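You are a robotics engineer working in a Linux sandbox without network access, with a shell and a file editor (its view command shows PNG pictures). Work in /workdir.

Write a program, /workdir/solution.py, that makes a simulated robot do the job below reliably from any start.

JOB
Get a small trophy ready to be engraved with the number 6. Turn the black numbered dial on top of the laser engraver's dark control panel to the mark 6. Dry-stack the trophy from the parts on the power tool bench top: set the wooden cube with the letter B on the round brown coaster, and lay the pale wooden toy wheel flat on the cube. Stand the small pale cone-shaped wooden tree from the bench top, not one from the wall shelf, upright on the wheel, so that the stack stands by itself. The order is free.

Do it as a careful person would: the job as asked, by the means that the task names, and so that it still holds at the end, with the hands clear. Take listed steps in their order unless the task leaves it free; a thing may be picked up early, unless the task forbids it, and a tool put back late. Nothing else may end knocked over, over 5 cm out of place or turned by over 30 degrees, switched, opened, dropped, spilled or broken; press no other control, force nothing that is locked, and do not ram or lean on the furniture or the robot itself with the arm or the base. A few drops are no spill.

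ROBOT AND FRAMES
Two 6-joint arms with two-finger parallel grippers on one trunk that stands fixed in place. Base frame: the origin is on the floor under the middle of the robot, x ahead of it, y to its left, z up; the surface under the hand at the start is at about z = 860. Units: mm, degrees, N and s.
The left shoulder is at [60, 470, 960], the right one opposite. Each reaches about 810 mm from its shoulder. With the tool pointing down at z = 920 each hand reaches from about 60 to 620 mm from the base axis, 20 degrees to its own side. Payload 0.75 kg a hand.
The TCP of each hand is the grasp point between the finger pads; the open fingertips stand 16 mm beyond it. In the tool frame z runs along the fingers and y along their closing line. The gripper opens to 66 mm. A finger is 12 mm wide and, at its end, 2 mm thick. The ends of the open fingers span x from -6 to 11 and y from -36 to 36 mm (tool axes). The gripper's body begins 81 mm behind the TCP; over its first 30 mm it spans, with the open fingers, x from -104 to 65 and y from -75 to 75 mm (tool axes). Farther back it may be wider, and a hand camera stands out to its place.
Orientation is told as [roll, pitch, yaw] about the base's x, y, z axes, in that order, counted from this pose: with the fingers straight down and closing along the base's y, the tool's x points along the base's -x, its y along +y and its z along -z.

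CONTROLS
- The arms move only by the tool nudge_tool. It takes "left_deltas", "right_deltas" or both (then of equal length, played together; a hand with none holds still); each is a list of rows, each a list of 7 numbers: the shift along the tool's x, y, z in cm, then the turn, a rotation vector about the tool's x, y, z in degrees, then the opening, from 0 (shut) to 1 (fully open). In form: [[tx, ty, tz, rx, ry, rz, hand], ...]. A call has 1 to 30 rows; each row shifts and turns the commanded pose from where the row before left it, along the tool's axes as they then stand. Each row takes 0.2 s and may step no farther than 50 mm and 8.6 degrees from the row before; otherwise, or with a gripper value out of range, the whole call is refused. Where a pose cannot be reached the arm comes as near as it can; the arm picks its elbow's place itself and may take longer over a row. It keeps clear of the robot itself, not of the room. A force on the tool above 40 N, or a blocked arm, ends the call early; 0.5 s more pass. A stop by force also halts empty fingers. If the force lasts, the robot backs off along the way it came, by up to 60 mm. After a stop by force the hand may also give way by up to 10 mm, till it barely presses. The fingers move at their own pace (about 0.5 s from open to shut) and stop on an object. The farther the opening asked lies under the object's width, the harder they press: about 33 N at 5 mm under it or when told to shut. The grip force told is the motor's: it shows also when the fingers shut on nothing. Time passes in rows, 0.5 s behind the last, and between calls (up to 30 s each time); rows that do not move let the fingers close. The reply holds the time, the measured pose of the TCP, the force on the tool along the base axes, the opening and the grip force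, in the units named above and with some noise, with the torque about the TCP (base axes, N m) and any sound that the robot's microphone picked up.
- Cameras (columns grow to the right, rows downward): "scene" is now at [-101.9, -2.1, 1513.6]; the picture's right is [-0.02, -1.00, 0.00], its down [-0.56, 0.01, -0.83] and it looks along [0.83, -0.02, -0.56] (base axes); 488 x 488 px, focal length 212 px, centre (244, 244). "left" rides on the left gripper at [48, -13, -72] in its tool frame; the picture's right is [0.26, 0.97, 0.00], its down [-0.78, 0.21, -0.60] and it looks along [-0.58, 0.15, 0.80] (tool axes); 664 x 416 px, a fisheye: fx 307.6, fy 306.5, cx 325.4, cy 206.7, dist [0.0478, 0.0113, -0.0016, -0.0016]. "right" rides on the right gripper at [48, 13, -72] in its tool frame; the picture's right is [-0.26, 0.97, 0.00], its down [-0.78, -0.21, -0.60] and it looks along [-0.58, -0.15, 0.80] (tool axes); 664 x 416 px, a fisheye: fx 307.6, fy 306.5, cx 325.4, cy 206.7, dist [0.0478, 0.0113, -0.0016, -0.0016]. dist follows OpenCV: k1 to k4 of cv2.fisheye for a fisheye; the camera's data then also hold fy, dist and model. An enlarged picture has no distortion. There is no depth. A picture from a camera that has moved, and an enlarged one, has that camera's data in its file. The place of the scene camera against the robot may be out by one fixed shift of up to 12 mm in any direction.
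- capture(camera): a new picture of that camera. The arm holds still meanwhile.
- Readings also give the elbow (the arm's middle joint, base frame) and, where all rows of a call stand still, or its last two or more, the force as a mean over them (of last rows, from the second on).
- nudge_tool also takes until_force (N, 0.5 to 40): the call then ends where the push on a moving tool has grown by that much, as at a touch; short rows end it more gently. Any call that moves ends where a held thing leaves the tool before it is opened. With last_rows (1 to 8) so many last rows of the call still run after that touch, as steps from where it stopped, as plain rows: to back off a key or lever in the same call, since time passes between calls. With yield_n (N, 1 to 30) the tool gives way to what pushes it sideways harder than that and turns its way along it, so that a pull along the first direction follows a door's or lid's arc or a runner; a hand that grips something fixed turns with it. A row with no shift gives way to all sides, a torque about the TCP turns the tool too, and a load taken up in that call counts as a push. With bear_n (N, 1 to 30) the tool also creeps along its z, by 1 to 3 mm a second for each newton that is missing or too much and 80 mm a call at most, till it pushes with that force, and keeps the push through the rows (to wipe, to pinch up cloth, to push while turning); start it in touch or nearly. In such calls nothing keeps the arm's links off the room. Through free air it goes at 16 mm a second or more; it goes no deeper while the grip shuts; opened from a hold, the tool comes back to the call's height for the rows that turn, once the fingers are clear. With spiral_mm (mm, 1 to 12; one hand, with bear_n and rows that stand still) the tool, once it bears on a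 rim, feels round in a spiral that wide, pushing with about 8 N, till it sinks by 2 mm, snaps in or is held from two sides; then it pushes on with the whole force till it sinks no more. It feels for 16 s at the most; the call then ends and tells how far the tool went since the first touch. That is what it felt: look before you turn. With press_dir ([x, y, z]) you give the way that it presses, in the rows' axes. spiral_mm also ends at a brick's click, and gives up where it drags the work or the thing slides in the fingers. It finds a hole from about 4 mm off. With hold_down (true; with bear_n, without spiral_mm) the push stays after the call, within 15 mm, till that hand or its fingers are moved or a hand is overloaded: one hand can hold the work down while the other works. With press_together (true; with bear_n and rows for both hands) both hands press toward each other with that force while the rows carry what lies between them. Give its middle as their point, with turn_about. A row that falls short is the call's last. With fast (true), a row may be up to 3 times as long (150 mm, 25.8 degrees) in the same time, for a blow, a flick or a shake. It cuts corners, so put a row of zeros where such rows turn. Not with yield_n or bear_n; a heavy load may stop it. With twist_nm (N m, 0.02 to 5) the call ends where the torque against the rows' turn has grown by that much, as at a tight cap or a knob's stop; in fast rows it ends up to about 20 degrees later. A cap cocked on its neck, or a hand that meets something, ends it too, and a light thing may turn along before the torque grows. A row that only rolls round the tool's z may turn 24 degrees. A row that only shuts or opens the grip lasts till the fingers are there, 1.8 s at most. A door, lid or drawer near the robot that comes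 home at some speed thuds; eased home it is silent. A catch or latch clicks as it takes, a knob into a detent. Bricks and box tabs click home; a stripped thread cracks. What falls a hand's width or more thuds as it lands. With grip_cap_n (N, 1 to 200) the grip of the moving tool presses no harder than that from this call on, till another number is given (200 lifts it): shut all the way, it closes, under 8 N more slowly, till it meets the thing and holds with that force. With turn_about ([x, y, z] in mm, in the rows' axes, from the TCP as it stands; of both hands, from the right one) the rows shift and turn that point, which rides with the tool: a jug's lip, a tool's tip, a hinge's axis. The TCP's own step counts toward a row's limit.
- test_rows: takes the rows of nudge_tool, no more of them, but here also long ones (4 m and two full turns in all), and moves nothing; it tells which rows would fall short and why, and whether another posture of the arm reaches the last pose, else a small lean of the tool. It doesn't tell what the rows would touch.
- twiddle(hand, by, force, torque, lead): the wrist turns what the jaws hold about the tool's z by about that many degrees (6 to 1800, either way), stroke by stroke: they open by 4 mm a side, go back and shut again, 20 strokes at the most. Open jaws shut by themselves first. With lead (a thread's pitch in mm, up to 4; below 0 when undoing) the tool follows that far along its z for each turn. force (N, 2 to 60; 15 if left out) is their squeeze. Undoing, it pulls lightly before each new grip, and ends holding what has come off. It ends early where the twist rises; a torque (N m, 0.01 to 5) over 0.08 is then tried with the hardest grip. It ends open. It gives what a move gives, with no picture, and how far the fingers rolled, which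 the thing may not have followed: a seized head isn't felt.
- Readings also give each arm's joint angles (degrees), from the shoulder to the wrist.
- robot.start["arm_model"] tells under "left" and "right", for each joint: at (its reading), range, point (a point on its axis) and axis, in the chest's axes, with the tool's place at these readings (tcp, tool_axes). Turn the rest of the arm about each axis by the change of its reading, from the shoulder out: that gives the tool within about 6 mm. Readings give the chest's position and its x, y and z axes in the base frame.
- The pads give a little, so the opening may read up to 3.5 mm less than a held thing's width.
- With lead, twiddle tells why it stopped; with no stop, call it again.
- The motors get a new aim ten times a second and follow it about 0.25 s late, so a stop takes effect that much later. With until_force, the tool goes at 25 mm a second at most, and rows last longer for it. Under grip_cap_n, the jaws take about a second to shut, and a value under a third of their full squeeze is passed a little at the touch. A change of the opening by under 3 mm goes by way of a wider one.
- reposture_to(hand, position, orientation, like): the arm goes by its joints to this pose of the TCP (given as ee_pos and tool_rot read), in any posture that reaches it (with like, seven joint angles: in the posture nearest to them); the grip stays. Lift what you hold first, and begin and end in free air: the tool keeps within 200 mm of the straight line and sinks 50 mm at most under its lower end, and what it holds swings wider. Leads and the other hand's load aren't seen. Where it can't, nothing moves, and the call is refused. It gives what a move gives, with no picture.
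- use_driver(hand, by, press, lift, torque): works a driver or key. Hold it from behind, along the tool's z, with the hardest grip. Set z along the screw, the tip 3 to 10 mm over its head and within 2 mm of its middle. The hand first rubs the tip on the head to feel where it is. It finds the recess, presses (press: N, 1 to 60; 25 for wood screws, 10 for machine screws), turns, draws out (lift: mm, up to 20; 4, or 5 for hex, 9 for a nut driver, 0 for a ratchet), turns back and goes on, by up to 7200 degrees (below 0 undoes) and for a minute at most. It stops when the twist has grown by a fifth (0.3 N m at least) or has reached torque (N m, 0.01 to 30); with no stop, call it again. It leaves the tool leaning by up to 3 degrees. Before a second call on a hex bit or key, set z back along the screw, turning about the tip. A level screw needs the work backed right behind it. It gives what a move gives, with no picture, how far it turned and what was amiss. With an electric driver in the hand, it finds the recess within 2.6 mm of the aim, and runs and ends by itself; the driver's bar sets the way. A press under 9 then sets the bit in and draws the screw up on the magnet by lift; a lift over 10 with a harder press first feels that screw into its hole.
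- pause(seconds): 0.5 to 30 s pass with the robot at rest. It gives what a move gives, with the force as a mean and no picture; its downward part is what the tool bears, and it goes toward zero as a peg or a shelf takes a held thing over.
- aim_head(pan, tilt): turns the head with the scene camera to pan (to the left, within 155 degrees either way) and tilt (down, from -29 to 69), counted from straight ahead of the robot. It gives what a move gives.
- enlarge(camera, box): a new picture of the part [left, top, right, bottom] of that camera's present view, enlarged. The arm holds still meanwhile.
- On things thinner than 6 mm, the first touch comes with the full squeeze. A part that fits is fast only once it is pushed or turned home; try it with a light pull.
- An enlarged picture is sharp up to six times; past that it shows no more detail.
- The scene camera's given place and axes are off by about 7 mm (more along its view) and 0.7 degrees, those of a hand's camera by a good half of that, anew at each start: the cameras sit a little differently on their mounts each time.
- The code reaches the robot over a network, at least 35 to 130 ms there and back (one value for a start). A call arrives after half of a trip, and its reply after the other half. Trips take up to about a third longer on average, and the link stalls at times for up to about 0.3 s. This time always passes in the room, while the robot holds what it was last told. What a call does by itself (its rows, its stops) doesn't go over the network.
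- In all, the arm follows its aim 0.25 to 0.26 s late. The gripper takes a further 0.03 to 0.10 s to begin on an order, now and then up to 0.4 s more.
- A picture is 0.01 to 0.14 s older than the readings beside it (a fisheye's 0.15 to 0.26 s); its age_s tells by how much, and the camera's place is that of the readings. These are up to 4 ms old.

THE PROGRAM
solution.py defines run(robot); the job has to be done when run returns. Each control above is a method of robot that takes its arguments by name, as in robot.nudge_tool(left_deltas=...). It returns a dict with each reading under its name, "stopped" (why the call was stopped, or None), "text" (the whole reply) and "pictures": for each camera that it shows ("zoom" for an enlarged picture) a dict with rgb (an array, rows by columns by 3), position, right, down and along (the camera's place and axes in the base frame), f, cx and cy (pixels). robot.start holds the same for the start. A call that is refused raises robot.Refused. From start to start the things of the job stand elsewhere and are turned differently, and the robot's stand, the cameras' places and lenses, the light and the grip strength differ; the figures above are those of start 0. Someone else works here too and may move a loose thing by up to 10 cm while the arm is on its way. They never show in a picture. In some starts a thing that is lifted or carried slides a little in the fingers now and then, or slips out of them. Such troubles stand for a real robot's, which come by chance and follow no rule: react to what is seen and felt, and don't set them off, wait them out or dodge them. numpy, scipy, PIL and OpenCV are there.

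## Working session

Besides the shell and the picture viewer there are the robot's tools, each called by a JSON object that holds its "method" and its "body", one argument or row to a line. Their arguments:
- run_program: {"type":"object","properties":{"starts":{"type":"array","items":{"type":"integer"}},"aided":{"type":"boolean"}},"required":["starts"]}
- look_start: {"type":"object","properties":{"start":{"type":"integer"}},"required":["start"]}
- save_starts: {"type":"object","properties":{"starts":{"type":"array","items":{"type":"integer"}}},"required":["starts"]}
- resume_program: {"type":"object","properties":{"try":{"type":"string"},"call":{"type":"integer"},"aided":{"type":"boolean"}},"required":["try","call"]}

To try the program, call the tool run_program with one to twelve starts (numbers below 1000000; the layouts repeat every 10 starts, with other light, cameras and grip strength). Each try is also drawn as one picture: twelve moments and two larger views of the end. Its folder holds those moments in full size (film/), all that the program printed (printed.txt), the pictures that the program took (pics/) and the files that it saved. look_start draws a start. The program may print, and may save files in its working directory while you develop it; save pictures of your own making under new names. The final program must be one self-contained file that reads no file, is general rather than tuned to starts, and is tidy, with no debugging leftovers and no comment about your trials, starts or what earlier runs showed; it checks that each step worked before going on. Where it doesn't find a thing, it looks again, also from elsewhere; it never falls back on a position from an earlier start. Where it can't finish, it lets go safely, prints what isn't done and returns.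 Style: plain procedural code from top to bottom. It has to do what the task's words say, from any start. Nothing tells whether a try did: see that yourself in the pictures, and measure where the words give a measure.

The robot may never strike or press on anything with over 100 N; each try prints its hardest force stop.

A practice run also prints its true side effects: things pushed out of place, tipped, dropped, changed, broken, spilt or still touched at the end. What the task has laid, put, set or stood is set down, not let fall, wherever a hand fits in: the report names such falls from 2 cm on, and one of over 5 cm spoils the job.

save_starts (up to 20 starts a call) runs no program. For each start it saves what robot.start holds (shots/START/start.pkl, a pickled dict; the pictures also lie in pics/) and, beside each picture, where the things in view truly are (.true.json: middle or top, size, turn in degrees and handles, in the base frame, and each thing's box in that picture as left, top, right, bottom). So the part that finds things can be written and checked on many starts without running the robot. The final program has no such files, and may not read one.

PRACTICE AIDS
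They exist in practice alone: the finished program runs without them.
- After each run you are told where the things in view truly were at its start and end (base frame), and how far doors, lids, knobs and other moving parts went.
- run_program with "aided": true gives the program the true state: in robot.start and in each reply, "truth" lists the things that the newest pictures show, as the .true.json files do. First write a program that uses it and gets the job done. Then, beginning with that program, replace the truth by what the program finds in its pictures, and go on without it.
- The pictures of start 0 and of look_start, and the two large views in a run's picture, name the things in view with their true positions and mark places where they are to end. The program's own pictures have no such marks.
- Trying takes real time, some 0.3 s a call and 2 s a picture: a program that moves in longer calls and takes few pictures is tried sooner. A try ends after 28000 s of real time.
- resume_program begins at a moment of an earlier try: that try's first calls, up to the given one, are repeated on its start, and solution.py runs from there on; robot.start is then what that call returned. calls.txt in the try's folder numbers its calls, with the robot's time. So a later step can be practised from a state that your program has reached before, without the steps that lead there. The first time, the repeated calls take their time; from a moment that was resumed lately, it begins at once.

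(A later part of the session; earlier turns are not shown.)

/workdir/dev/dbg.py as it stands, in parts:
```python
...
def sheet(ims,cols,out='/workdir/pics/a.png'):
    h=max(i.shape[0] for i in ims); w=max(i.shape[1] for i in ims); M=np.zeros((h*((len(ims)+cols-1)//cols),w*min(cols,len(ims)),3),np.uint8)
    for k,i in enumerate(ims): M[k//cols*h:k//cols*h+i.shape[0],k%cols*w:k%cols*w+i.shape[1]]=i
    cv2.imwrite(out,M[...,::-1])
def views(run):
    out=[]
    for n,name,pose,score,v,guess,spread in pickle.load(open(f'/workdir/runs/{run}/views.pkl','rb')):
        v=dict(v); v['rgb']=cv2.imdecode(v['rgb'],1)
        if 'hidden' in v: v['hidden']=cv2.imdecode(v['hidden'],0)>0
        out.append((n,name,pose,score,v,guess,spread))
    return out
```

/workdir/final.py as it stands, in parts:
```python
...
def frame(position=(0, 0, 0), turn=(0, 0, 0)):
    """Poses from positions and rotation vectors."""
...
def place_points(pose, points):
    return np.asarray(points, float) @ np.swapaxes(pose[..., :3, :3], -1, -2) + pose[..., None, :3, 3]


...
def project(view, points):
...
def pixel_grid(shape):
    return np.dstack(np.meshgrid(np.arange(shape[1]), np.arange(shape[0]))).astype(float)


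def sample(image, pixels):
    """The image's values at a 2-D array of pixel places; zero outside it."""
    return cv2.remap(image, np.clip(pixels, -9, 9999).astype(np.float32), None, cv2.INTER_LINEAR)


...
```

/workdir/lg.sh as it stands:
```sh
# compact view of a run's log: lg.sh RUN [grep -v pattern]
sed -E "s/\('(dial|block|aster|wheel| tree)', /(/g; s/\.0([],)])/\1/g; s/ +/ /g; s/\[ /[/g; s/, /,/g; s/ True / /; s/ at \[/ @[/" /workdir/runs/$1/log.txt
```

{"method": "run_program", "body": {
  "starts": [30,32,34,36],
  "aided": true
}}

```text
start 30: the program ran to its end; ended at 314 s after 152 calls; force stops 0; side effects: none; picture: runs/011_start30/film.png
truly, at the start (base frame, mm): laser engraver numeral dial middle [560.0, 130.0, 1064.0], turned to 90.0 degrees (shut 0.0, open 270.0); letter block middle [371.0, 67.0, 880.0], turned -112.0 degrees; coaster middle [451.0, -79.0, 867.0], turned -107.0 degrees; toy wheel middle [350.0, -100.0, 867.0], turned 90.0 degrees; turned tree middle [380.0, -220.0, 911.0], turned 90.0 degrees; laser engraver lid middle [546.0, 400.0, 1041.0], turned to -0.0 degrees (shut 0.0, open 92.0); battery pack release button middle [385.0, -395.0, 882.0], turned to -0.0 degrees (shut 0.0, open 12.0); battery pack middle [440.0, -400.0, 886.0], turned -95.0 degrees; battery pack middle [468.0, -580.0, 897.0], turned -139.0 degrees; laser engraver mode dial middle [386.0, 130.0, 960.0], turned to -0.0 degrees (shut 0.0, open 90.0); cordless drill middle [580.0, -610.0, 897.0], turned -83.0 degrees; cordless drill trigger middle [588.0, -613.0, 897.0], slid to -0.0 (shut 0.0, open 8.0)
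truly, at the end (base frame, mm): laser engraver numeral dial middle [560.0, 130.0, 1064.0], turned to 180.5 degrees (shut 0.0, open 270.0); letter block middle [459.0, -80.0, 894.0], turned -158.0 degrees; coaster middle [452.0, -78.0, 867.0], turned -107.0 degrees; toy wheel middle [460.0, -77.0, 921.0], turned 61.0 degrees; turned tree middle [462.0, -75.0, 979.0], turned 85.0 degrees; laser engraver lid middle [546.0, 400.0, 1041.0], turned to -0.0 degrees (shut 0.0, open 92.0); battery pack release button middle [385.0, -395.0, 882.0], turned to -0.0 degrees (shut 0.0, open 12.0); battery pack middle [440.0, -400.0, 886.0], turned -95.0 degrees; battery pack middle [468.0, -580.0, 897.0], turned -139.0 degrees; laser engraver mode dial middle [386.0, 130.0, 960.0], turned to -0.0 degrees (shut 0.0, open 90.0); laser engraver stop button middle [450.0, 110.0, 1054.0], slid to -0.0 (shut 0.0, open 4.0); cordless drill middle [580.0, -610.0, 897.0], turned -83.0 degrees; cordless drill trigger middle [588.0, -613.0, 897.0], slid to -0.0 (shut 0.0, open 8.0)
truly, parts that move: laser engraver numeral dial turns from 0 (shut) to 270 (open) degrees: 90 at the start, 90 to 181.7 on the way, 180.5 at the end; laser engraver lid turns from 0 (shut) to 92 (open) degrees: -0 at the start, -0 to -0 on the way, -0 at the end; battery pack release button turns from 0 (shut) to 12 (open) degrees: -0 at the start, -0 to -0 on the way, -0 at the end; laser engraver mode dial turns from 0 (shut) to 90 (open) degrees: -0 at the start, -0 to -0 on the way, -0 at the end; cordless drill trigger slides from 0 (shut) to 8 (open) mm: -0 at the start, -0 to -0 on the way, -0 at the end; laser engraver start button slides from 0 (shut) to 4 (open) mm: -0 at the start, -0 to -0 on the way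, -0 at the end; laser engraver stop button slides from 0 (shut) to 4 (open) mm: -0 at the start, -0 to -0 on the way, -0 at the end; power tool bench second upper drawer slides from 0 (shut) to 336 (open) mm: 0 at the start, 0 to 0 on the way, 0 at the end
The dial is set and the trophy stands.
calls 152 real 687

start 32: the program ran to its end; ended at 403 s after 190 calls; force stops 0; side effects: none; picture: runs/011_start32/film.png
truly, at the start (base frame, mm): letter block middle [546.0, 132.0, 880.0], turned -118.0 degrees; coaster middle [627.0, -125.0, 867.0], turned -100.0 degrees; toy wheel middle [450.0, 0.0, 867.0], turned 90.0 degrees; turned tree middle [480.0, -120.0, 911.0], turned 90.0 degrees; laser engraver mode dial middle [486.0, 230.0, 960.0], turned to -0.0 degrees (shut 0.0, open 90.0); laser engraver lid middle [646.0, 500.0, 1041.0], turned to -0.0 degrees (shut 0.0, open 92.0); battery pack middle [568.0, -480.0, 897.0], turned -139.0 degrees; laser engraver stop button middle [550.0, 210.0, 1054.0], slid to -0.0 (shut 0.0, open 4.0); battery pack middle [540.0, -300.0, 886.0], turned -95.0 degrees
truly, at the end (base frame, mm): laser engraver numeral dial middle [660.0, 230.0, 1064.0], turned to 179.7 degrees (shut 0.0, open 270.0); letter block middle [632.0, -123.0, 894.0], turned -134.0 degrees; coaster middle [627.0, -125.0, 867.0], turned -100.0 degrees; toy wheel middle [631.0, -123.0, 921.0], turned 100.0 degrees; turned tree middle [631.0, -124.0, 979.0], turned 75.0 degrees; laser engraver mode dial middle [486.0, 230.0, 960.0], turned to -0.0 degrees (shut 0.0, open 90.0); laser engraver lid middle [646.0, 500.0, 1041.0], turned to -0.0 degrees (shut 0.0, open 92.0); battery pack middle [568.0, -480.0, 897.0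], turned -139.0 degrees; battery pack middle [540.0, -300.0, 886.0], turned -95.0 degrees
truly, parts that move: laser engraver mode dial turns from 0 (shut) to 90 (open) degrees: -0 at the start, -0 to -0 on the way, -0 at the end; laser engraver lid turns from 0 (shut) to 92 (open) degrees: -0 at the start, -0 to -0 on the way, -0 at the end; laser engraver stop button slides from 0 (shut) to 4 (open) mm: -0 at the start, -0 to -0 on the way, -0 at the end; laser engraver numeral dial turns from 0 (shut) to 270 (open) degrees: 90 at the start, 90 to 179.7 on the way, 179.7 at the end; battery pack release button turns from 0 (shut) to 12 (open) degrees: -0 at the start, -0 to -0 on the way, -0 at the end; laser engraver start button slides from 0 (shut) to 4 (open) mm: -0 at the start, -0 to -0 on the way, -0 at the end; power tool bench second upper drawer slides from 0 (shut) to 336 (open) mm: 0 at the start, 0 to 0 on the way, 0 at the end; power tool bench second centre drawer slides from 0 (shut) to 336 (open) mm: 0 at the start, 0 to 0 on the way, 0 at the end
The dial is set and the trophy stands.
calls 190 real 873

start 34: the program ran to its end; ended at 331 s after 157 calls; force stops 0; side effects: none; picture: runs/011_start34/film.png
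truly, at the start (base frame, mm): laser engraver numeral dial middle [560.0, 330.0, 1064.0], turned to 90.0 degrees (shut 0.0, open 270.0); letter block middle [338.0, 176.0, 880.0], turned 130.0 degrees; coaster middle [630.0, 153.0, 867.0], turned -180.0 degrees; toy wheel middle [350.0, 100.0, 867.0], turned 90.0 degrees; turned tree middle [380.0, -20.0, 911.0], turned 90.0 degrees; laser engraver start button middle [450.0, 350.0, 1054.0], slid to -0.0 (shut 0.0, open 4.0); laser engraver stop button middle [450.0, 310.0, 1054.0], slid to -0.0 (shut 0.0, open 4.0); laser engraver mode dial middle [386.0, 330.0, 960.0], turned to -0.0 degrees (shut 0.0, open 90.0); laser engraver lid middle [546.0, 600.0, 1041.0], turned to -0.0 degrees (shut 0.0, open 92.0); battery pack release button middle [473.0, -435.0, 897.0], turned to -0.0 degrees (shut 0.0, open 12.0); battery pack middle [468.0, -380.0, 897.0], turned -139.0 degrees; cordless drill trigger middle [588.0, -413.0, 897.0], slid to -0.0 (shut 0.0, open 8.0); battery pack release button middle [385.0, -195.0, 882.0], turned to -0.0 degrees (shut 0.0, open 12.0); battery pack middle [468.0, -730.0, 897.0], turned -167.0 degrees; cordless drill middle [580.0, -410.0, 897.0], turned -83.0 degrees; battery pack middle [440.0, -200.0, 886.0], turned -95.0 degrees
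truly, at the end (base frame, mm): laser engraver numeral dial middle [560.0, 330.0, 1064.0], turned to 180.5 degrees (shut 0.0, open 270.0); letter block middle [632.0, 149.0, 894.0], turned 165.0 degrees; coaster middle [631.0, 153.0, 867.0], turned -180.0 degrees; toy wheel middle [631.0, 146.0, 921.0], turned 120.0 degrees; turned tree middle [633.0, 146.0, 979.0], turned -170.0 degrees; laser engraver start button middle [450.0, 350.0, 1054.0], slid to -0.0 (shut 0.0, open 4.0); laser engraver stop button middle [450.0, 310.0, 1054.0], slid to -0.0 (shut 0.0, open 4.0); laser engraver mode dial middle [386.0, 330.0, 960.0], turned to -0.0 degrees (shut 0.0, open 90.0); laser engraver lid middle [546.0, 600.0, 1041.0], turned to -0.0 degrees (shut 0.0, open 92.0); battery pack release button middle [473.0, -435.0, 897.0], turned to -0.0 degrees (shut 0.0, open 12.0); battery pack middle [468.0, -380.0, 897.0], turned -139.0 degrees; cordless drill trigger middle [588.0, -413.0, 897.0], slid to -0.0 (shut 0.0, open 8.0); battery pack release button middle [385.0, -195.0, 882.0], turned to -0.0 degrees (shut 0.0, open 12.0); battery pack middle [468.0, -730.0, 897.0], turned -167.0 degrees; cordless drill middle [580.0, -410.0, 897.0], turned -83.0 degrees; battery pack middle [440.0, -200.0, 886.0], turned -95.0 degrees
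truly, parts that move: laser engraver numeral dial turns from 0 (shut) to 270 (open) degrees: 90 at the start, 90 to 181.9 on the way, 180.5 at the end; laser engraver start button slides from 0 (shut) to 4 (open) mm: -0 at the start, -0 to -0 on the way, -0 at the end; laser engraver stop button slides from 0 (shut) to 4 (open) mm: -0 at the start, -0 to -0 on the way, -0 at the end; laser engraver mode dial turns from 0 (shut) to 90 (open) degrees: -0 at the start, -0 to -0 on the way, -0 at the end; laser engraver lid turns from 0 (shut) to 92 (open) degrees: -0 at the start, -0 to -0 on the way, -0 at the end; battery pack release button turns from 0 (shut) to 12 (open) degrees: -0 at the start, -0 to -0 on the way, -0 at the end; cordless drill trigger slides from 0 (shut) to 8 (open) mm: -0 at the start, -0 to -0 on the way, -0 at the end; battery pack release button turns from 0 (shut) to 12 (open) degrees: -0 at the start, -0 to -0 on the way, -0 at the end
The left arm was stopped: stopped in row 11 (left hand): the held thing left the tool; the commanded pose is now the measured one
The dial is set and the trophy stands.
calls 157 real 713

start 36: the program ran to its end; ended at 898 s after 453 calls; force stops 0; side effects: cube tipped; picture: runs/011_start36/film.png
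truly, at the start (base frame, mm): laser engraver numeral dial middle [610.0, 180.0, 1064.0], turned to 90.0 degrees (shut 0.0, open 270.0); letter block middle [336.0, 74.0, 880.0], turned -90.0 degrees; coaster middle [524.0, 6.0, 867.0], turned 80.0 degrees; toy wheel middle [400.0, -50.0, 867.0], turned 90.0 degrees; turned tree middle [430.0, -170.0, 911.0], turned 90.0 degrees; laser engraver lid middle [596.0, 450.0, 1041.0], turned to -0.0 degrees (shut 0.0, open 92.0); battery pack release button middle [435.0, -345.0, 882.0], turned to -0.0 degrees (shut 0.0, open 12.0); battery pack middle [518.0, -530.0, 897.0], turned -139.0 degrees; laser engraver start button middle [500.0, 200.0, 1054.0], slid to -0.0 (shut 0.0, open 4.0); battery pack middle [490.0, -350.0, 886.0], turned -95.0 degrees; laser engraver mode dial middle [436.0, 180.0, 960.0], turned to -0.0 degrees (shut 0.0, open 90.0); cordless drill trigger middle [638.0, -563.0, 897.0], slid to -0.0 (shut 0.0, open 8.0); cordless drill middle [630.0, -560.0, 897.0], turned -83.0 degrees
truly, at the end (base frame, mm): laser engraver numeral dial middle [610.0, 180.0, 1064.0], turned to 179.7 degrees (shut 0.0, open 270.0); letter block middle [526.0, 7.0, 894.0], turned -135.0 degrees; coaster middle [524.0, 6.0, 867.0], turned 81.0 degrees; toy wheel middle [526.0, 8.0, 921.0], turned 155.0 degrees; turned tree middle [430.0, -170.0, 911.0], turned 90.0 degrees; laser engraver lid middle [596.0, 450.0, 1041.0], turned to -0.0 degrees (shut 0.0, open 92.0); battery pack release button middle [435.0, -345.0, 882.0], turned to -0.0 degrees (shut 0.0, open 12.0); battery pack middle [518.0, -530.0, 897.0], turned -139.0 degrees; battery pack middle [490.0, -350.0, 886.0], turned -95.0 degrees; laser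 engraver mode dial middle [436.0, 180.0, 960.0], turned to -0.0 degrees (shut 0.0, open 90.0); cordless drill trigger middle [638.0, -563.0, 897.0], slid to -0.0 (shut 0.0, open 8.0); cordless drill middle [630.0, -560.0, 897.0], turned -83.0 degrees
truly, parts that move: laser engraver numeral dial turns from 0 (shut) to 270 (open) degrees: 90 at the start, 90 to 179.7 on the way, 179.7 at the end; laser engraver lid turns from 0 (shut) to 92 (open) degrees: -0 at the start, -0 to -0 on the way, -0 at the end; battery pack release button turns from 0 (shut) to 12 (open) degrees: -0 at the start, -0 to -0 on the way, -0 at the end; laser engraver start button slides from 0 (shut) to 4 (open) mm: -0 at the start, -0 to -0 on the way, -0 at the end; laser engraver mode dial turns from 0 (shut) to 90 (open) degrees: -0 at the start, -0 to -0 on the way, -0 at the end; cordless drill trigger slides from 0 (shut) to 8 (open) mm: -0 at the start, -0 to -0 on the way, -0 at the end; laser engraver stop button slides from 0 (shut) to 4 (open) mm: -0 at the start, -0 to -0 on the way, -0 at the end; power tool bench second upper drawer slides from 0 (shut) to 336 (open) mm: 0 at the start, 0 to 0 on the way, 0 at the end
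The right arm was stopped: stopped in row 14 (right hand): the held thing left the tool; the commanded pose is now the measured one
The right arm was stopped: stopped in row 15 (right hand): the held thing left the tool; the commanded pose is now the measured one
The left arm has no clear way.
The left arm has no clear way.
The left arm has no clear way.
The left arm has no clear way.
The left arm has no clear way.
The left arm has no clear way.
The left arm has no clear way.
The left arm has no clear way.
The left arm has no clear way.
The left arm has no clear way.
The left arm has no clear way.
The left arm has no clear way.
The left arm has no clear way.
The left arm has no clear way.
The left arm has no clear way.
The left arm has no clear way.
Not done: stack the tree.
calls 453 real 1720
```

```bash
cd /workdir && cp final.py v2.py
sh lg.sh 011_start36 | grep -v 'fit head' | cut -c1-170 | awk 'NR>14' | head -120
```

```text
[20 40s] go l 1 [602. 190.2 1077.6] [1. 40.] miss [-0.3 0.3 0.7] F7 [46. 33.]
[22 44s] grip 0 31.6 [600.8 189.2 1077.8] F [5.7,-4.4,1.2]
[23 49s] go l 21 T [602.6 194.3 1077.8] [-59. 40.] miss [-1.5 -4.1 -0.1] F22 [46. 34.]
[25 52s] grip 66.0 65.6 [601.4 190.3 1077.2] F [-15.9,6.9,-8]
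[26 55s] go l 8 [581.8 223.8 1123. ] [-59. 40.] miss [1.1 0.7 -3. ] F24 [40. 35.]
[27 61s] go l 22 [293.6 474.7 1160.2] [-1. 1.] miss [-1.1 0. 0. ] F14 [-9. 80.]
[37 62s] SURVEY None 5.1 0 (150.3) ([336,74,880],0) ([524,6,867],0) ([400,-50,867],0) ([430,-170,911],0)
[38 85s] go l 21 [564.5 200.6 1123.6] [-14. 40.] miss [0.6 1.5 -1.7] F23 [33. 46.]
[39 85s] look w 65.6 (150.3) ([336,74,880],0) ([524,6,867],0) ([400,-50,867],0) ([430,-170,911],0) ([830,176,1470],0)
[39 85s] fit hand panel 0.51 [0.8 -0.3 -0.5] [-0.2 -0. -0.2] @[605.8 189.9 1049. ]
[39 85s] fit hand panel 0.51 [0. 0. -0.] [-0. -0. 0.] @[605.8 189.9 1049. ]
[39 85s] arm [-6.8 5.5 2.6] [0.3 -1.8 -1.5]
[40 88s] go l 6 [586.9 194.9 1096. ] [-14. 40.] miss [-0.1 -0.7 1.2] F15 [38. 43.]
[41 88s] look w 65.6 (150.3) ([336,74,880],0) ([524,6,867],0) ([400,-50,867],0) ([430,-170,911],0) ([830,176,1470],0) ([829,77,1461],0)
[41 88s] fit hand panel 0.49 [0.4 -0.1 -0.4] [-0.1 -0. -0.2] @[605.7 189.4 1050.1]
[41 88s] fit hand panel 0.49 [0. 0. -0.] [-0.1 0. -0. ] @[605.7 189.4 1050.1]
[41 88s] arm [-6.7 5.9 2.6] [0.6 -1.8 -1.3]
[42 92s] go l 5 [601.9 191.2 1077.6] [-14. 40.] miss [-0.9 -0.3 -1.1] F22 [41. 42.]
[44 95s] grip 0 31.4 [600.8 190.8 1078.2] F [2.5,-2,1.3]
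[45 98s] go l 10 T [601.7 193.1 1078.2] [-41. 40.] miss [-0.9 -2.3 0. ] F22 [41. 42.]
[47 102s] grip 66.0 66.0 [600.4 191. 1078.1] F [3.9,-2.7,3]
[48 104s] go l 8 [572. 216.5 1124.4] [-42. 39.] miss [0.8 -0.3 -2.2] F23 [34. 44.]
[49 110s] go l 21 [293.5 476. 1160.9] [-1. 1.] miss [-0.2 -0.2 0.7] F8 [-8. 80.]
[59 111s] SURVEY None 5.95 0 (179.7) ([336,74,880],0) ([524,6,867],0) ([400,-50,867],0) ([430,-170,911],0)
[61 135s] go r 28 [334.5 26. 983.7] [90. 12.] miss [-0.5 1.1 -0.2] F24 [49. 37.]
[62 135s] arm [-1.6 13. -1.6] [-0.6 -2.1 0. ]
[62 135s] look w 66.0 (179.7) ([336,74,880],0) ([524,6,867],0) ([400,-50,867],0) ([430,-170,911],0)
[63 139s] go r 8 [334.4 44.2 944.6] [90. 32.] miss [0. -0.9 -2. ] F6 [40. 66.]
[64 139s] arm [-3.6 12.4 -2.3] [-1. -1.6 0.7]
[64 139s] look w 66.0 (179.7) ([336,74,880],0) ([524,6,867],0) ([400,-50,867],0) ([430,-170,911],0)
[64 139s] fit hand cube 0.49 [0.3 0.6 -0.1] [0. 0. 0.2] @[334.4 83.8 859.9]
[65 143s] go r 6 [334.6 63.9 914. ] [91. 32.] miss [0.5 -0.5 1.4] F16 [45. 63.]
[66 143s] arm [-4.1 12.8 -2.3] [-0.8 -1.7 0.9]
[66 143s] look w 66.0 (179.7) ([336,74,880],0) ([524,6,867],0) ([400,-50,867],0) ([430,-170,911],0)
[66 143s] fit hand cube 0.47 [0. 0.3 -0.1] [0. 0. -0.1] @[334.4 84. 859.8]
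[67 146s] go r 5 [334.5 76.9 893.5] [90. 32.] miss [0.7 -0.5 -0.8] F19 [48. 61.]
[69 150s] grip 0 38.9 [335.7 76.7 893.3] F [-2.8,-4.6,0.2]
[70 152s] go r 4 [335.7 76.7 911.3] [91. 32.] miss [0.1 -0.1 -2.8] F9 [47. 59.]
[71 155s] >>> The right arm was stopped: stopped in row 14 (right hand): the held thing left the tool; the commanded pose is now the measured one
[72 156s] go r 14 False [558.2 -47.7 939. ] [45. 32.] miss [-47.8 20.5 -12.3] F7 [49. 52.]
[74 159s] grip 66.0 66.0 [509.7 -27.6 926.6] F [-9.6,-8.8,-4.9]
[75 162s] go r 8 [490.8 -51.5 978.2] [51. 31.] miss [-1. 0.9 0.8] F22 [40. 57.]
[76 168s] go r 26 [296.5 -456.8 1155.8] [1. 1.] miss [-0.7 -0.5 1. ] F9 [-8. 79.]
[86 169s] SURVEY None 5.95 0 (179.7) ([432,-6,880],0) ([524,6,867],0) ([400,-50,867],0) ([430,-170,911],0)
[87 194s] go r 25 [423.3 -52.4 983.7] [83. 12.] miss [-1. 0.7 0.5] F25 [45. 45.]
[88 194s] arm [-0.7 13.4 -1.4] [-1.2 -1.7 0.2]
[88 194s] look w 66.0 (179.7) ([432,-6,880],0) ([524,6,867],0) ([400,-50,867],0) ([430,-170,911],0)
[89 198s] go r 9 [425.7 -34.4 944.6] [83. 32.] miss [0.3 0.3 -1. ] F20 [38. 69.]
[90 198s] arm [-3.3 12.9 -3.2] [-1.3 -1.4 0.9]
[90 198s] look w 66.0 (179.7) ([432,-6,880],0) ([524,6,867],0) ([400,-50,867],0) ([430,-170,911],0)
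[90 198s] fit hand cube 0.45 [0.1 -0.2 0.3] [0. 0. -0.6] @[430.9 4. 860.3]
[91 202s] go r 6 [428.1 -15.6 914.4] [82. 32.] miss [-0.1 -0.5 0.4] F18 [42. 67.]
[92 202s] arm [-3.6 13.3 -2.8] [-1.1 -1.4 1.1]
[92 202s] look w 66.0 (179.7) ([432,-6,880],0) ([524,6,867],0) ([400,-50,867],0) ([430,-170,911],0)
[92 202s] fit hand cube 0.42 [0. 0.2 -0.2] [0. 0. 0.4] @[430.9 4.2 860.1]
[93 205s] go r 5 [430. -2.9 893.9] [82. 32.] miss [0.5 -1.2 -0.2] F17 [46. 65.]
[95 209s] grip 0 38.9 [431. -4.6 893.6] F [1.7,1.9,1.1]
[96 211s] go r 4 [431. -4.6 911.6] [82. 32.] miss [-0.5 -0.6 -2.2] F8 [45. 64.]
[97 215s] >>> The right arm was stopped: stopped in row 15 (right hand): the held thing left the tool; the commanded pose is now the measured one
[98 216s] go r 12 False [557.5 -48.7 938.9] [45. 32.] miss [-2.2 0.4 1.7] F7 [53. 43.]
[100 218s] grip 66.0 66.0 [555. -48. 941.] F [0,-0.6,-1.5]
[101 221s] go r 8 [532.6 -70.1 992.1] [45. 32.] miss [-0.2 1.4 1.2] F23 [43. 50.]
[102 228s] go r 26 [297. -456.3 1155.3] [1. 1.] miss [-0.4 0.9 0.6] F9 [-8. 80.]
[112 229s] SURVEY None 5.95 0 (179.7) ([570,-68,880],90) ([524,6,867],0) ([443,-103,867],0) ([430,-170,911],0)
[113 252s] go r 24 [519.7 -97. 987.9] [40. 32.] miss [1.2 -0.6 0.5] F5 [37. 61.]
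[114 252s] arm [-2.4 16.5 -0.7] [-1. -1.6 0.7]
[114 252s] look w 66.0 (179.7) ([570,-68,880],90) ([524,6,867],0) ([443,-103,867],0) ([430,-170,911],0)
[115 255s] go r 4 [533.7 -85.4 948.8] [40. 32.] miss [-2.4 -1.7 -4.9] F19 [42. 61.]
[116 255s] arm [-3. 16. -0.1] [-0.8 -1.7 0.9]
[116 255s] look w 66.0 (179.7) ([570,-68,880],90) ([524,6,867],0) ([443,-103,867],0) ([430,-170,911],0)
[116 255s] fit hand cube 0.50 [0.3 0.4 -0.3] [0. 0. -0.3] @[568.6 -56.2 859.7]
[117 259s] go r 6 [548.6 -72.7 918. ] [39. 32.] miss [2.5 0.5 3.9] F21 [48. 56.]
[118 260s] go r 1 [548.6 -72.7 918. ] [39. 32.] miss [1.9 0.9 1.1] F6 [48. 56.]
[119 260s] arm [-3.1 16.6 0.3] [-0.8 -1.8 1. ]
[119 260s] look w 66.0 (179.7) ([570,-68,880],90) ([524,6,867],0) ([443,-103,867],0) ([430,-170,911],0)
[119 260s] fit hand cube 0.48 [-0.2 -0.1 0.2] [0. 0. 0.2] @[568.4 -56.3 859.9]
[120 263s] go r 4 [558.2 -64.7 897.8] [40. 32.] miss [-1.1 0.1 -0.6] F20 [52. 54.]
[122 267s] grip 0 38.9 [556.7 -64.4 897.8] F [-0.2,0.5,-0.4]
[123 269s] go r 4 [556.7 -64.4 915.8] [40. 32.] miss [-1.1 -0.5 -3.3] F9 [51. 52.]
[124 271s] go r 4 [552. -50.7 943. ] [45. 32.] miss [0.2 -1. 1. ] F24 [51. 46.]
[125 271s] arm [-2.7 16. -0.5] [-0.9 -1.7 0.8]
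[125 271s] look w 38.9 (179.7) ([564,-54,926],90) ([524,6,867],0) ([443,-103,867],0) ([430,-170,911],0)
[125 271s] fit hand cube 0.49 [-0.5 0.6 0.9] [-0.4 0.4 -1. ] @[563.1 -42.7 906.1]
[125 271s] fit hand coaster 0.64 [0.1 0.3 0.1] [0. 0. 0.] @[522.8 17.7 860.1]
[126 275s] go r 6 [512.6 7.3 929. ] [46. 32.] miss [0.2 1.1 2.2] F27 [53. 44.]
[127 275s] arm [-3.7 15.9 -0. ] [-0.6 -2. 0.8]
[127 275s] look w 38.9 (179.7) ([524,7,915],90) ([524,6,867],0) ([443,-103,867],0) ([430,-170,911],0)
[127 275s] fit hand cube 0.47 [-0.4 -0.3 0.1] [0. 0.1 0.2] @[521.8 18.7 895.2]
[128 278s] go r 3 [512.9 7.6 917.9] [46. 32.] miss [0.3 0.2 0.2] F7 [54. 45.]
[129 280s] go r 7 T [512.9 7.6 905.9] [46. 32.] miss [1.2 0.2 4.9] F8 [55. 46.]
[131 283s] grip 66.0 65.9 [513.8 7.8 911.3] F [10.1,9.9,2.8]
[133 286s] grip 66.0 65.9 [513.5 7.4 911.2] F [3.8,4.9,0]
[134 289s] go r 8 [491.4 -16.1 961.8] [46. 33.] miss [-0.3 -0.2 -1.5] F24 [45. 53.]
[135 296s] go r 27 [296.9 -453.7 1158.1] [1. 2.] miss [-0.8 0.1 -0.3] F8 [-8. 80.]
[145 297s] SURVEY None 6.0 1 (179.7) ([526,7,894],90) ([524,6,867],0) ([443,-103,867],0) ([430,-170,911],0)
[147 318s] go l 31 [416.4 -45.1 970.2] [-60. 36.] miss [2.9 0.9 -2.1] F23 [47. 51.]
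[148 318s] arm [-2.1 7.4 1.2] [-0.6 -2.3 -1.4]
[148 318s] look w 66.0 (179.7) ([526,7,894],90) ([524,6,867],0) ([443,-103,867],0) ([430,-170,911],0)
[149 321s] go l 4 [423.8 -57.9 928.7] [-60. 36.] miss [1. -0.7 0.8] F7 [52. 48.]
[150 321s] arm [-2.1 7.1 0.5] [-0.6 -2.3 -1.5]
[150 321s] look w 66.0 (179.7) ([526,7,894],90) ([524,6,867],0) ([443,-103,867],0) ([430,-170,911],0)
[150 321s] fit hand wheel 0.52 [-0.1 0.1 0.2] [0. 0. 0.] @[443.3 -91.8 860.2]
[151 324s] go l 6 [434.3 -76.1 899.8] [-60. 36.] miss [1.5 -0.2 -1.2] F25 [59. 41.]
[152 324s] arm [-1.9 7.7 0.5] [-0.5 -2.3 -1.5]
[152 324s] look w 66.0 (179.7) ([526,7,894],90) ([524,6,867],0) ([443,-103,867],0) ([430,-170,911],0)
[152 324s] fit hand wheel 0.52 [0. 0. 0.] [0. 0. 0.] @[443.3 -91.7 860.2]
[153 327s] go l 4 [441.3 -88.2 880.4] [-60. 36.] miss [0.4 0.9 -0.2] F28 [64. 36.]
[155 330s] grip 0 46.6 [441.6 -87.5 881.7] F [-5.6,8.5,0.9]
[156 332s] go l 4 [441.6 -87.5 899.7] [-60. 36.] miss [-0.5 0.8 -4.4] F8 [63. 34.]
[156 332s] >>> The left arm has no clear way.
[156 332s] >>> The left arm has no clear way.
[157 336s] go l 3 [441.6 -87.5 899.7] [-60. 36.] miss [1. 0. 2.] F23 [63. 33.]
[158 336s] arm [-2. 7.8 0.4] [-0.5 -2.2 -1.5]
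[158 336s] look w 46.6 (179.7) ([526,7,894],90) ([524,6,867],0) ([444,-102,887],0) ([430,-170,911],0)
[158 336s] fit hand wheel 0.53 [0.5 0.9 -0.1] [0.2 0.1 0. ] @[444.7 -90.8 880. ]
[159 338s] go l 3 [441.1 -88.3 888.8] [-60. 36.] miss [0.7 -0. 0.8] F8 [63. 35.]
[160 341s] go l 7 T [441.1 -88.3 876.8] [-60. 36.] miss [-0.3 -1.6 4.9] F7 [64. 36.]
[162 344s] grip 66.0 66.0 [441.1 -90.2 881.7] F [-1.2,3.1,-0.8]
[164 346s] grip 66.0 66.0 [440.7 -90.1 882.1] F [-3.6,4.2,-2.4]
[165 349s] go l 8 [422.8 -58.8 930. ] [-60. 37.] miss [-1.5 -0.8 -1.4] F26 [51. 51.]
```

View /workdir/runs/011_start36/film.png

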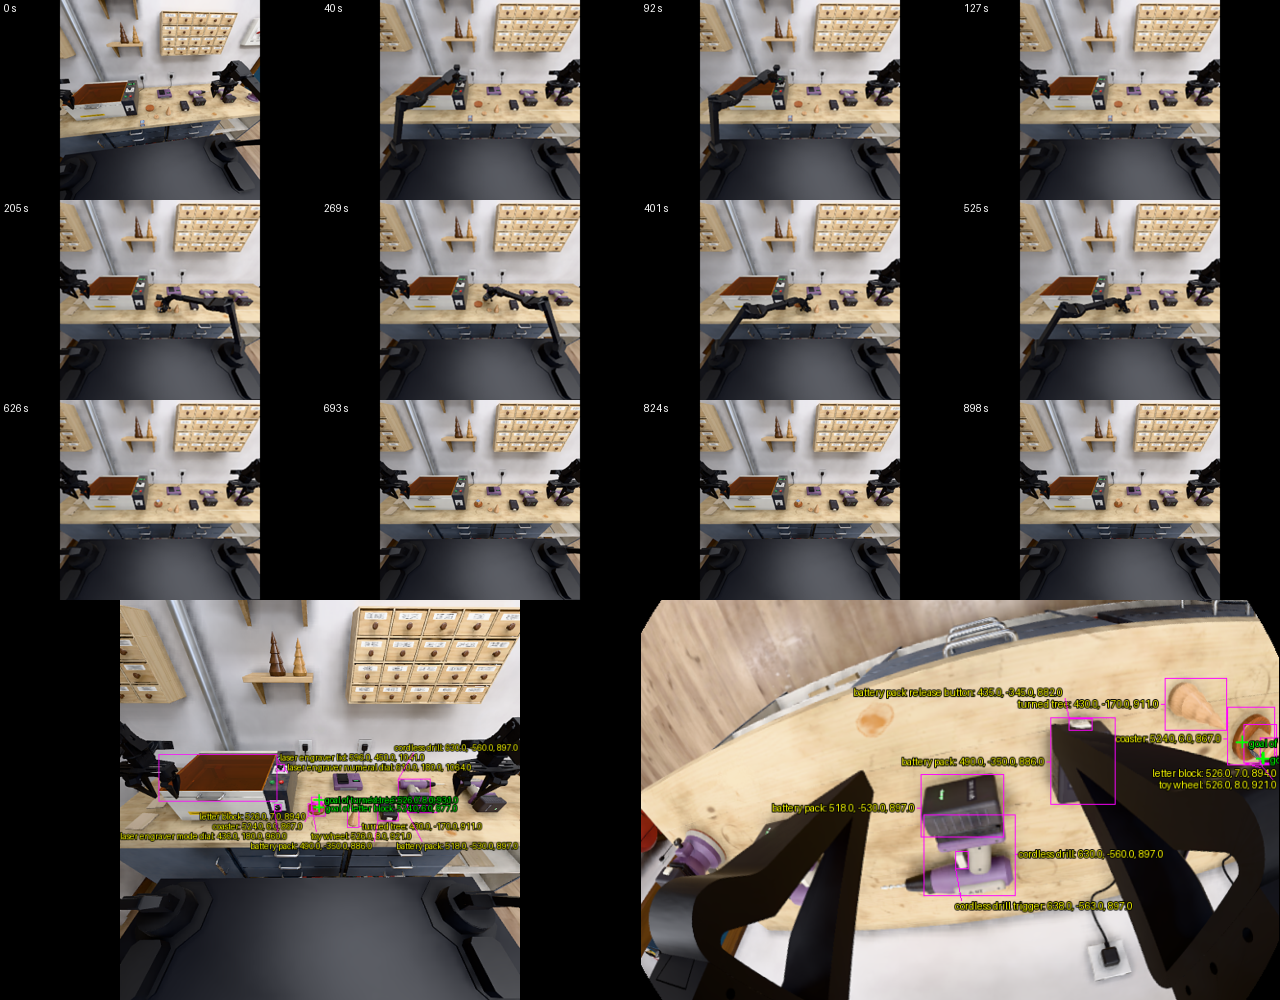

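```bash
cd /workdir && sh lg.sh 011_start36 | grep -v 'fit head' | grep -v ' arm \[' | cut -c1-120 | awk -F'[[ ]' '$2>165 && $2<300' | grep -v 'look w' | head -50; echo; sh lg.sh 011_start34 | grep -v 'fit head' | grep -B4 -A6 'left the tool' | cut -c1-150; for r in 30 32 34 36; do sh lg.sh 011_start$r | grep -A2 'look w [34]' | grep 'fit hand' | cut -c1-90; echo; done
```

```text
[167 358s] go l 33 [298.2 477.9 1158.7] [-1. 2.] miss [-2.6 0. -1.3] F14 [-9. 80.]
[177 359s] SURVEY None 6.0 1 (179.7) ([526,7,894],90) ([524,6,867],0) ([443,-105,867],0) ([430,-170,911],0)
[179 381s] go l 31 [422.6 -43.1 969.9] [-68. 40.] miss [1.1 0.5 0.8] F20 [46. 53.]
[181 384s] go l 4 [427. -53.7 925.8] [-68. 40.] miss [0.7 -0.7 11.2] F15 [50. 54.]
[182 384s] fit hand wheel 0.52 [-0.1 0.4 0.3] [0. 0. 0.] @[443.5 -93.3 860.3]
[183 388s] go l 8 [435.7 -74.6 898.6] [-68. 40.] miss [0.8 1.4 -7.4] F24 [58. 46.]
[184 389s] go l 2 [435.7 -74.6 898.6] [-68. 40.] miss [-0.2 0.7 -5.9] F14 [58. 46.]
[185 391s] go l 1 [435.7 -74.6 898.6] [-67. 40.] miss [0.7 -0.1 -1.4] F28 [58. 46.]
[186 391s] fit hand wheel 0.52 [-0.1 -0.4 -0.3] [0. 0. 0.] @[443.4 -93.7 860.1]
[187 394s] go l 4 [441.5 -89.3 879.9] [-68. 40.] miss [0.7 0.4 2.1] F26 [62. 40.]
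[188 395s] go l 1 [441.5 -89.3 879.9] [-68. 40.] miss [0. -1.2 1.3] F25 [62. 40.]
[190 399s] grip 0 45.8 [441.4 -90. 880.9] F [2.8,-3.1,-0.6]
[191 401s] go l 4 [441.4 -90. 898.9] [-67. 40.] miss [-1.1 1. -4.1] F9 [61. 40.]
[191 401s] >>> The left arm has no clear way.
[191 401s] >>> The left arm has no clear way.
[192 404s] go l 3 [441.4 -90. 898.9] [-67. 40.] miss [0.3 0.3 2.9] F27 [61. 39.]
[193 404s] fit hand wheel 0.51 [-0.1 -0.1 0.3] [0.2 -0.2 0. ] @[443.9 -93.4 881.4]
[194 406s] go l 3 [441.5 -89.8 887.5] [-67. 40.] miss [-0. -1.4 2.1] F6 [62. 40.]
[195 408s] go l 1 [441.5 -89.8 887.5] [-67. 40.] miss [-1.2 0.2 -1.6] F6 [62. 40.]
[196 410s] go l 7 T [441.5 -89.8 875.5] [-67. 40.] miss [1.1 -1.7 5.1] F12 [63. 40.]
[198 413s] grip 66.0 65.8 [442.8 -91.4 880.8] F [0.1,1.4,-0.7]
[200 416s] grip 66.0 65.8 [443.2 -91.1 882. ] F [-9,12.4,-2.8]
[201 418s] go l 8 [427.6 -55.2 927.5] [-67. 41.] miss [0.3 -0.3 -0.3] F26 [50. 54.]
[203 427s] go l 33 [299.3 478.6 1159. ] [-1. 2.] miss [-0.3 1.8 -1.6] F7 [-8. 80.]
[213 428s] SURVEY None 6.0 1 (179.7) ([526,7,894],90) ([524,6,867],0) ([443,-106,867],0) ([430,-170,911],0)
[215 450s] go l 31 [423.4 -44.4 969.9] [-68. 40.] miss [-1.8 -0.6 2.6] F22 [46. 52.]
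[217 453s] go l 4 [427.8 -55. 925.8] [-68. 40.] miss [0.5 -2.1 11.5] F16 [50. 53.]
[218 453s] fit hand wheel 0.52 [-0.2 0.6 0.5] [0. 0. 0.] @[444.2 -94.4 860.5]
[219 456s] go l 8 [436.5 -75.8 898.7] [-67. 40.] miss [-0.6 2.5 -8.1] F22 [58. 46.]
[220 458s] go l 2 [436.5 -75.8 898.7] [-67. 40.] miss [1.6 -0. -0.8] F9 [58. 45.]
[221 458s] fit hand wheel 0.52 [0.2 -0.4 -0.4] [0. 0. 0.] @[444.5 -94.9 860.1]
[222 461s] go l 4 [442.7 -90.4 880. ] [-68. 40.] miss [0. -0.1 -0.8] F27 [63. 39.]
[224 464s] grip 0 45.8 [442.8 -91.2 878.7] F [3.3,-2.7,0.1]
[225 466s] go l 4 [442.8 -91.2 896.7] [-68. 40.] miss [-0.6 0. -4.5] F9 [62. 38.]
[225 466s] >>> The left arm has no clear way.
[225 466s] >>> The left arm has no clear way.
[226 469s] go l 3 [442.8 -91.2 896.7] [-68. 40.] miss [0.4 -0. 2.3] F28 [62. 38.]
[227 469s] fit hand wheel 0.50 [0.4 -1. -0. ] [-0.3 -0.1 0. ] @[445.4 -95.4 880.2]
[228 472s] go l 3 [442.4 -90.3 885.7] [-68. 40.] miss [1.2 -2.2 4.1] F5 [63. 38.]
[229 473s] go l 1 [442.4 -90.3 885.7] [-68. 40.] miss [-2.6 -0. -2.3] F4 [63. 38.]
[230 475s] go l 1 [442.4 -90.3 885.7] [-68. 40.] miss [-0.3 0.6 -2.8] F22 [63. 38.]
[231 476s] go l 1 [442.4 -90.3 885.7] [-68. 40.] miss [1.3 -1.1 1.2] F23 [63. 38.]
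[232 478s] go l 1 [442.4 -90.3 885.7] [-68. 40.] miss [-0.4 2.3 -2.3] F27 [63. 38.]
[233 480s] go l 7 T [442.4 -90.3 873.7] [-68. 40.] miss [1.3 -0.6 4.8] F6 [63. 39.]
[235 483s] grip 66.0 65.8 [444.1 -91. 878.7] F [-0.9,1.5,-0.4]
[237 485s] grip 66.0 65.8 [444. -91.1 879.3] F [10.7,-11.8,-0.8]
[238 488s] go l 8 [428.9 -55. 924.8] [-67. 41.] miss [-0.9 -0.1 0.6] F26 [51. 54.]
[240 497s] go l 33 [299.6 479. 1158.6] [-1. 2.] miss [-0.9 1.6 -0.9] F8 [-8. 80.]
[250 498s] SURVEY None 6.0 1 (179.7) ([526,7,894],90) ([524,6,867],0) ([444,-106,867],0) ([430,-170,911],0)
[252 518s] go l 31 [424.3 -44.9 969.9] [-68. 40.] miss [0.2 0.8 2.3] F22 [46. 52.]

[107 228s] fit hand tree 0.57 [-0.2 0.8 0.4] [0. 0. 0.] @[399.3 -19.5 861. ]
[108 231s] go l 4 [399. -19.1 896.3] [-52. 36.] miss [-1. -0.2 0.8] F16 [40. 76.]
[110 235s] grip 0 45.6 [398.2 -19.6 897.5] F [0.5,-1,-0.4]
[111 237s] go l 4 [398.2 -19.6 915.5] [-53. 36.] miss [0.3 0.5 -3.3] F9 [39. 75.]
[112 240s] >>> The left arm was stopped: stopped in row 11 (left hand): the held thing left the tool; the commanded pose is now the measured one
[113 241s] go l 14 False [596.8 91.5 1010.8] [-23. 36.] miss [-71.9 -37.2 -54.7] F14 [41. 62.]
[115 244s] grip 66.0 66.0 [525.2 54. 957.4] F [-2.8,3.6,-2.5]
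[116 247s] go l 8 [495.2 72.4 1006. ] [-32. 36.] miss [1.7 -0.7 0.6] F20 [33. 66.]
[117 254s] go l 27 [319.6 472. 1154.1] [2. -2.] miss [0. -0.5 0.2] F13 [-8. 80.]
[126 255s] SURVEY None 6.0 2 (180.5) ([632,149,894],0) ([630,153,867],0) ([629,147,921],0) ([479,54,911],0)
[127 273s] go l 25 [463. 90.2 985.3] [-45. 16.] miss [0. -1.2 0.1] F19 [37. 57.]
[69 151s] fit hand cube 0.39 [-0.7 0.6 -1.1] [1.6 2.8 3.2] @[405.3 -39.8 916.3]
[69 151s] fit hand coaster 0.63 [2.4 -1.3 -2.2] [0. 0. 0.] @[456.9 -81.9 857.8]
[71 155s] fit hand cube 0.42 [0.2 0. -0.1] [-0.3 0.8 0.3] @[458.4 -77.5 894.6]
[101 216s] fit hand wheel 0.58 [1.6 -0.2 -0.5] [-0.4 -0.6 -0. ] @[474.2 -150.6 965.9]
[101 216s] fit hand cube 0.48 [-0.5 -0.1 0.6] [0. 0. 0.4] @[461.5 -83.5 874.6]
[103 220s] fit hand wheel 0.57 [-0.4 -0. 0.2] [-0.2 0.4 0. ] @[464.7 -85.6 937.5]
[133 279s] fit hand tree 0.49 [-0.4 -1.3 -1.9] [-0.2 -0.5 -0. ] @[507.4 -140.1 959.1]
[133 279s] fit hand wheel 0.52 [1.2 1.8 -1. ] [0. 0. 0.] @[465.6 -79.2 913. ]
[135 283s] fit hand tree 0.50 [-0.6 0.4 -0.2] [0.3 0.8 0. ] @[466.9 -80.8 947. ]

[69 157s] fit hand cube 0.38 [1.1 -0.4 -0.5] [0.6 3. -2.6] @[436.2 104.3 868. ]
[103 230s] fit hand cube 0.35 [0.3 -0.3 -3.3] [0.1 -0.4 -1.2] @[645.4 -185.6 919.2]
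[103 230s] fit hand coaster 0.55 [-0.1 -0.3 -0.2] [0. 0. 0.] @[622.4 -118.5 859.8]
[105 234s] fit hand cube 0.36 [0.1 0. 0.1] [-0.4 0.6 0.3] @[622.8 -120.8 892.7]
[137 300s] fit hand wheel 0.56 [0. 0.1 -0.5] [0.2 0.3 0. ] @[568.2 -69.1 954.7]
[137 300s] fit hand cube 0.48 [-1.2 0.1 0.5] [0. 0. -0.3] @[626.2 -116.5 874.5]
[139 304s] fit hand wheel 0.51 [-0.4 -0.4 0.3] [-0.3 0.2 0. ] @[627.6 -116.7 929.1]
[169 366s] fit hand tree 0.51 [-0.3 -0.1 0.6] [-0.1 0.3 0. ] @[643.5 -183.5 963.2]
[169 366s] fit hand wheel 0.55 [-1.1 0.7 -0.1] [0. 0. 0.] @[625.6 -116.1 913.9]
[171 370s] fit hand tree 0.49 [-0.2 -0.1 -0. ] [-0.2 0.2 0. ] @[625.8 -118.5 945.7]

[47 102s] fit hand cube 0.47 [-1.8 1.8 -2.9] [4.5 -0.4 0.5] @[605.2 92.3 921.3]
[47 102s] fit hand coaster 0.66 [-0.5 -0.5 0.5] [0. 0. 0.] @[646.3 152. 860.5]
[49 106s] fit hand cube 0.41 [-2.4 1. 0.8] [3.8 0.1 -0.2] @[646. 153.3 893.1]
[80 172s] fit hand wheel 0.58 [-0.3 -0. 0.3] [0.7 -0.1 -0. ] @[602.6 92.1 965.6]
[80 172s] fit hand cube 0.39 [-1.4 -0.6 0.9] [0. 0. -1.1] @[649.8 148.8 874.9]
[82 176s] fit hand wheel 0.57 [0.2 0. -0.1] [-0. -0. -0.] @[650.1 149.6 932.7]
[138 295s] fit hand tree 0.48 [-0.6 -0.1 -3.5] [0.8 0.4 0. ] @[604.7 87.7 956.4]
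[138 295s] fit hand wheel 0.48 [-0.1 1.4 -1.5] [0. 0. 0.] @[648.9 147.9 912.5]
[140 299s] fit hand tree 0.46 [-0.3 -0. -0. ] [0.1 0.3 0. ] @[647.9 146.7 944.4]

[125 271s] fit hand cube 0.49 [-0.5 0.6 0.9] [-0.4 0.4 -1. ] @[563.1 -42.7 906.1]
[125 271s] fit hand coaster 0.64 [0.1 0.3 0.1] [0. 0. 0.] @[522.8 17.7 860.1]
[127 275s] fit hand cube 0.47 [-0.4 -0.3 0.1] [0. 0.1 0.2] @[521.8 18.7 895.2]
[158 336s] fit hand wheel 0.53 [0.5 0.9 -0.1] [0.2 0.1 0. ] @[444.7 -90.8 880. ]
[193 404s] fit hand wheel 0.51 [-0.1 -0.1 0.3] [0.2 -0.2 0. ] @[443.9 -93.4 881.4]
[227 469s] fit hand wheel 0.50 [0.4 -1. -0. ] [-0.3 -0.1 0. ] @[445.4 -95.4 880.2]
[266 541s] fit hand wheel 0.51 [1.2 -0.7 0.5] [-0.4 -0.3 0. ] @[446. -95.7 879.6]
[298 603s] fit hand wheel 0.52 [0.4 -1.1 0. ] [-0.4 0.1 -0. ] @[445.4 -97.9 878.9]
[331 667s] fit hand wheel 0.52 [-0.6 -1.1 -0.1] [-0.4 0.1 -0. ] @[445.6 -99.7 880.3]
[368 738s] fit hand wheel 0.51 [-0. 0.4 -0.1] [0.1 0.1 0. ] @[449.3 -98.8 880.2]
[401 800s] fit hand wheel 0.50 [-0. 0.3 0.1] [0. 0.3 0. ] @[447.6 -100.1 879.4]
[433 864s] fit hand wheel 0.55 [-0.1 -0.7 0.2] [0.1 0.2 -0. ] @[473.8 -43.7 957.2]
[433 864s] fit hand cube 0.38 [-0.4 0.4 0.5] [0. 0. 0.3] @[526. 18.7 874.5]
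[435 867s] fit hand wheel 0.51 [-0. 0. -0.] [0. 0. -0.] @[525.1 19.2 928.5]
```

```bash
cd /workdir && cat > /tmp/a.py <<'E'
exec(open('/workdir/final.py').read()); exec(open('/workdir/dev/dbg.py').read())
def faces(v,pose,n=96):
    out=[]
    g=(pixel_grid((n,n))+.5)/n*40-20
    for turn in [(0,0,0),(90,0,0),(90,0,90),(90,0,180),(90,0,270)]:
        F=pose@frame((0,0,20))@frame(turn=(0,0,turn[2]))@frame(turn=(turn[0],0,0))
        eye=np.linalg.solve(F,v['pose'][:,3])[:3]
        P=place_points(F,np.dstack([g[...,0],-g[...,1],20+0*g[...,0]]).reshape(-1,3)).reshape(n,n,3)
        out.append(sample(v['rgb'],project(v,P)) if eye[2]>25 else np.zeros((n,n,3),np.uint8))
    return np.hstack(out)
ims=[]
for run,ns in [('011_start36',(37,64,112,116,145)),('011_start30',None),('011_start32',None),('011_start34',None)]:
    V=[v for v in views(run) if v[1]=='cube']
    if ns: V=[[v for v in V if abs(v[0]-n)<=3][-1 if n in(37,112,145) else 0] for n in ns]
    else: V=[V[0],[v for v in V if v[4]['dist'] is not None][0]]
    for n,name,pose,score,v,g,s in V:
        im=faces(v,pose); cv2.putText(im,'%s %d'%(run[-2:],n),(2,12),0,.4,(255,0,0),1); ims.append(im)
sheet(ims,2)
E
python3 /tmp/a.py
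```

```text
(no output)
```

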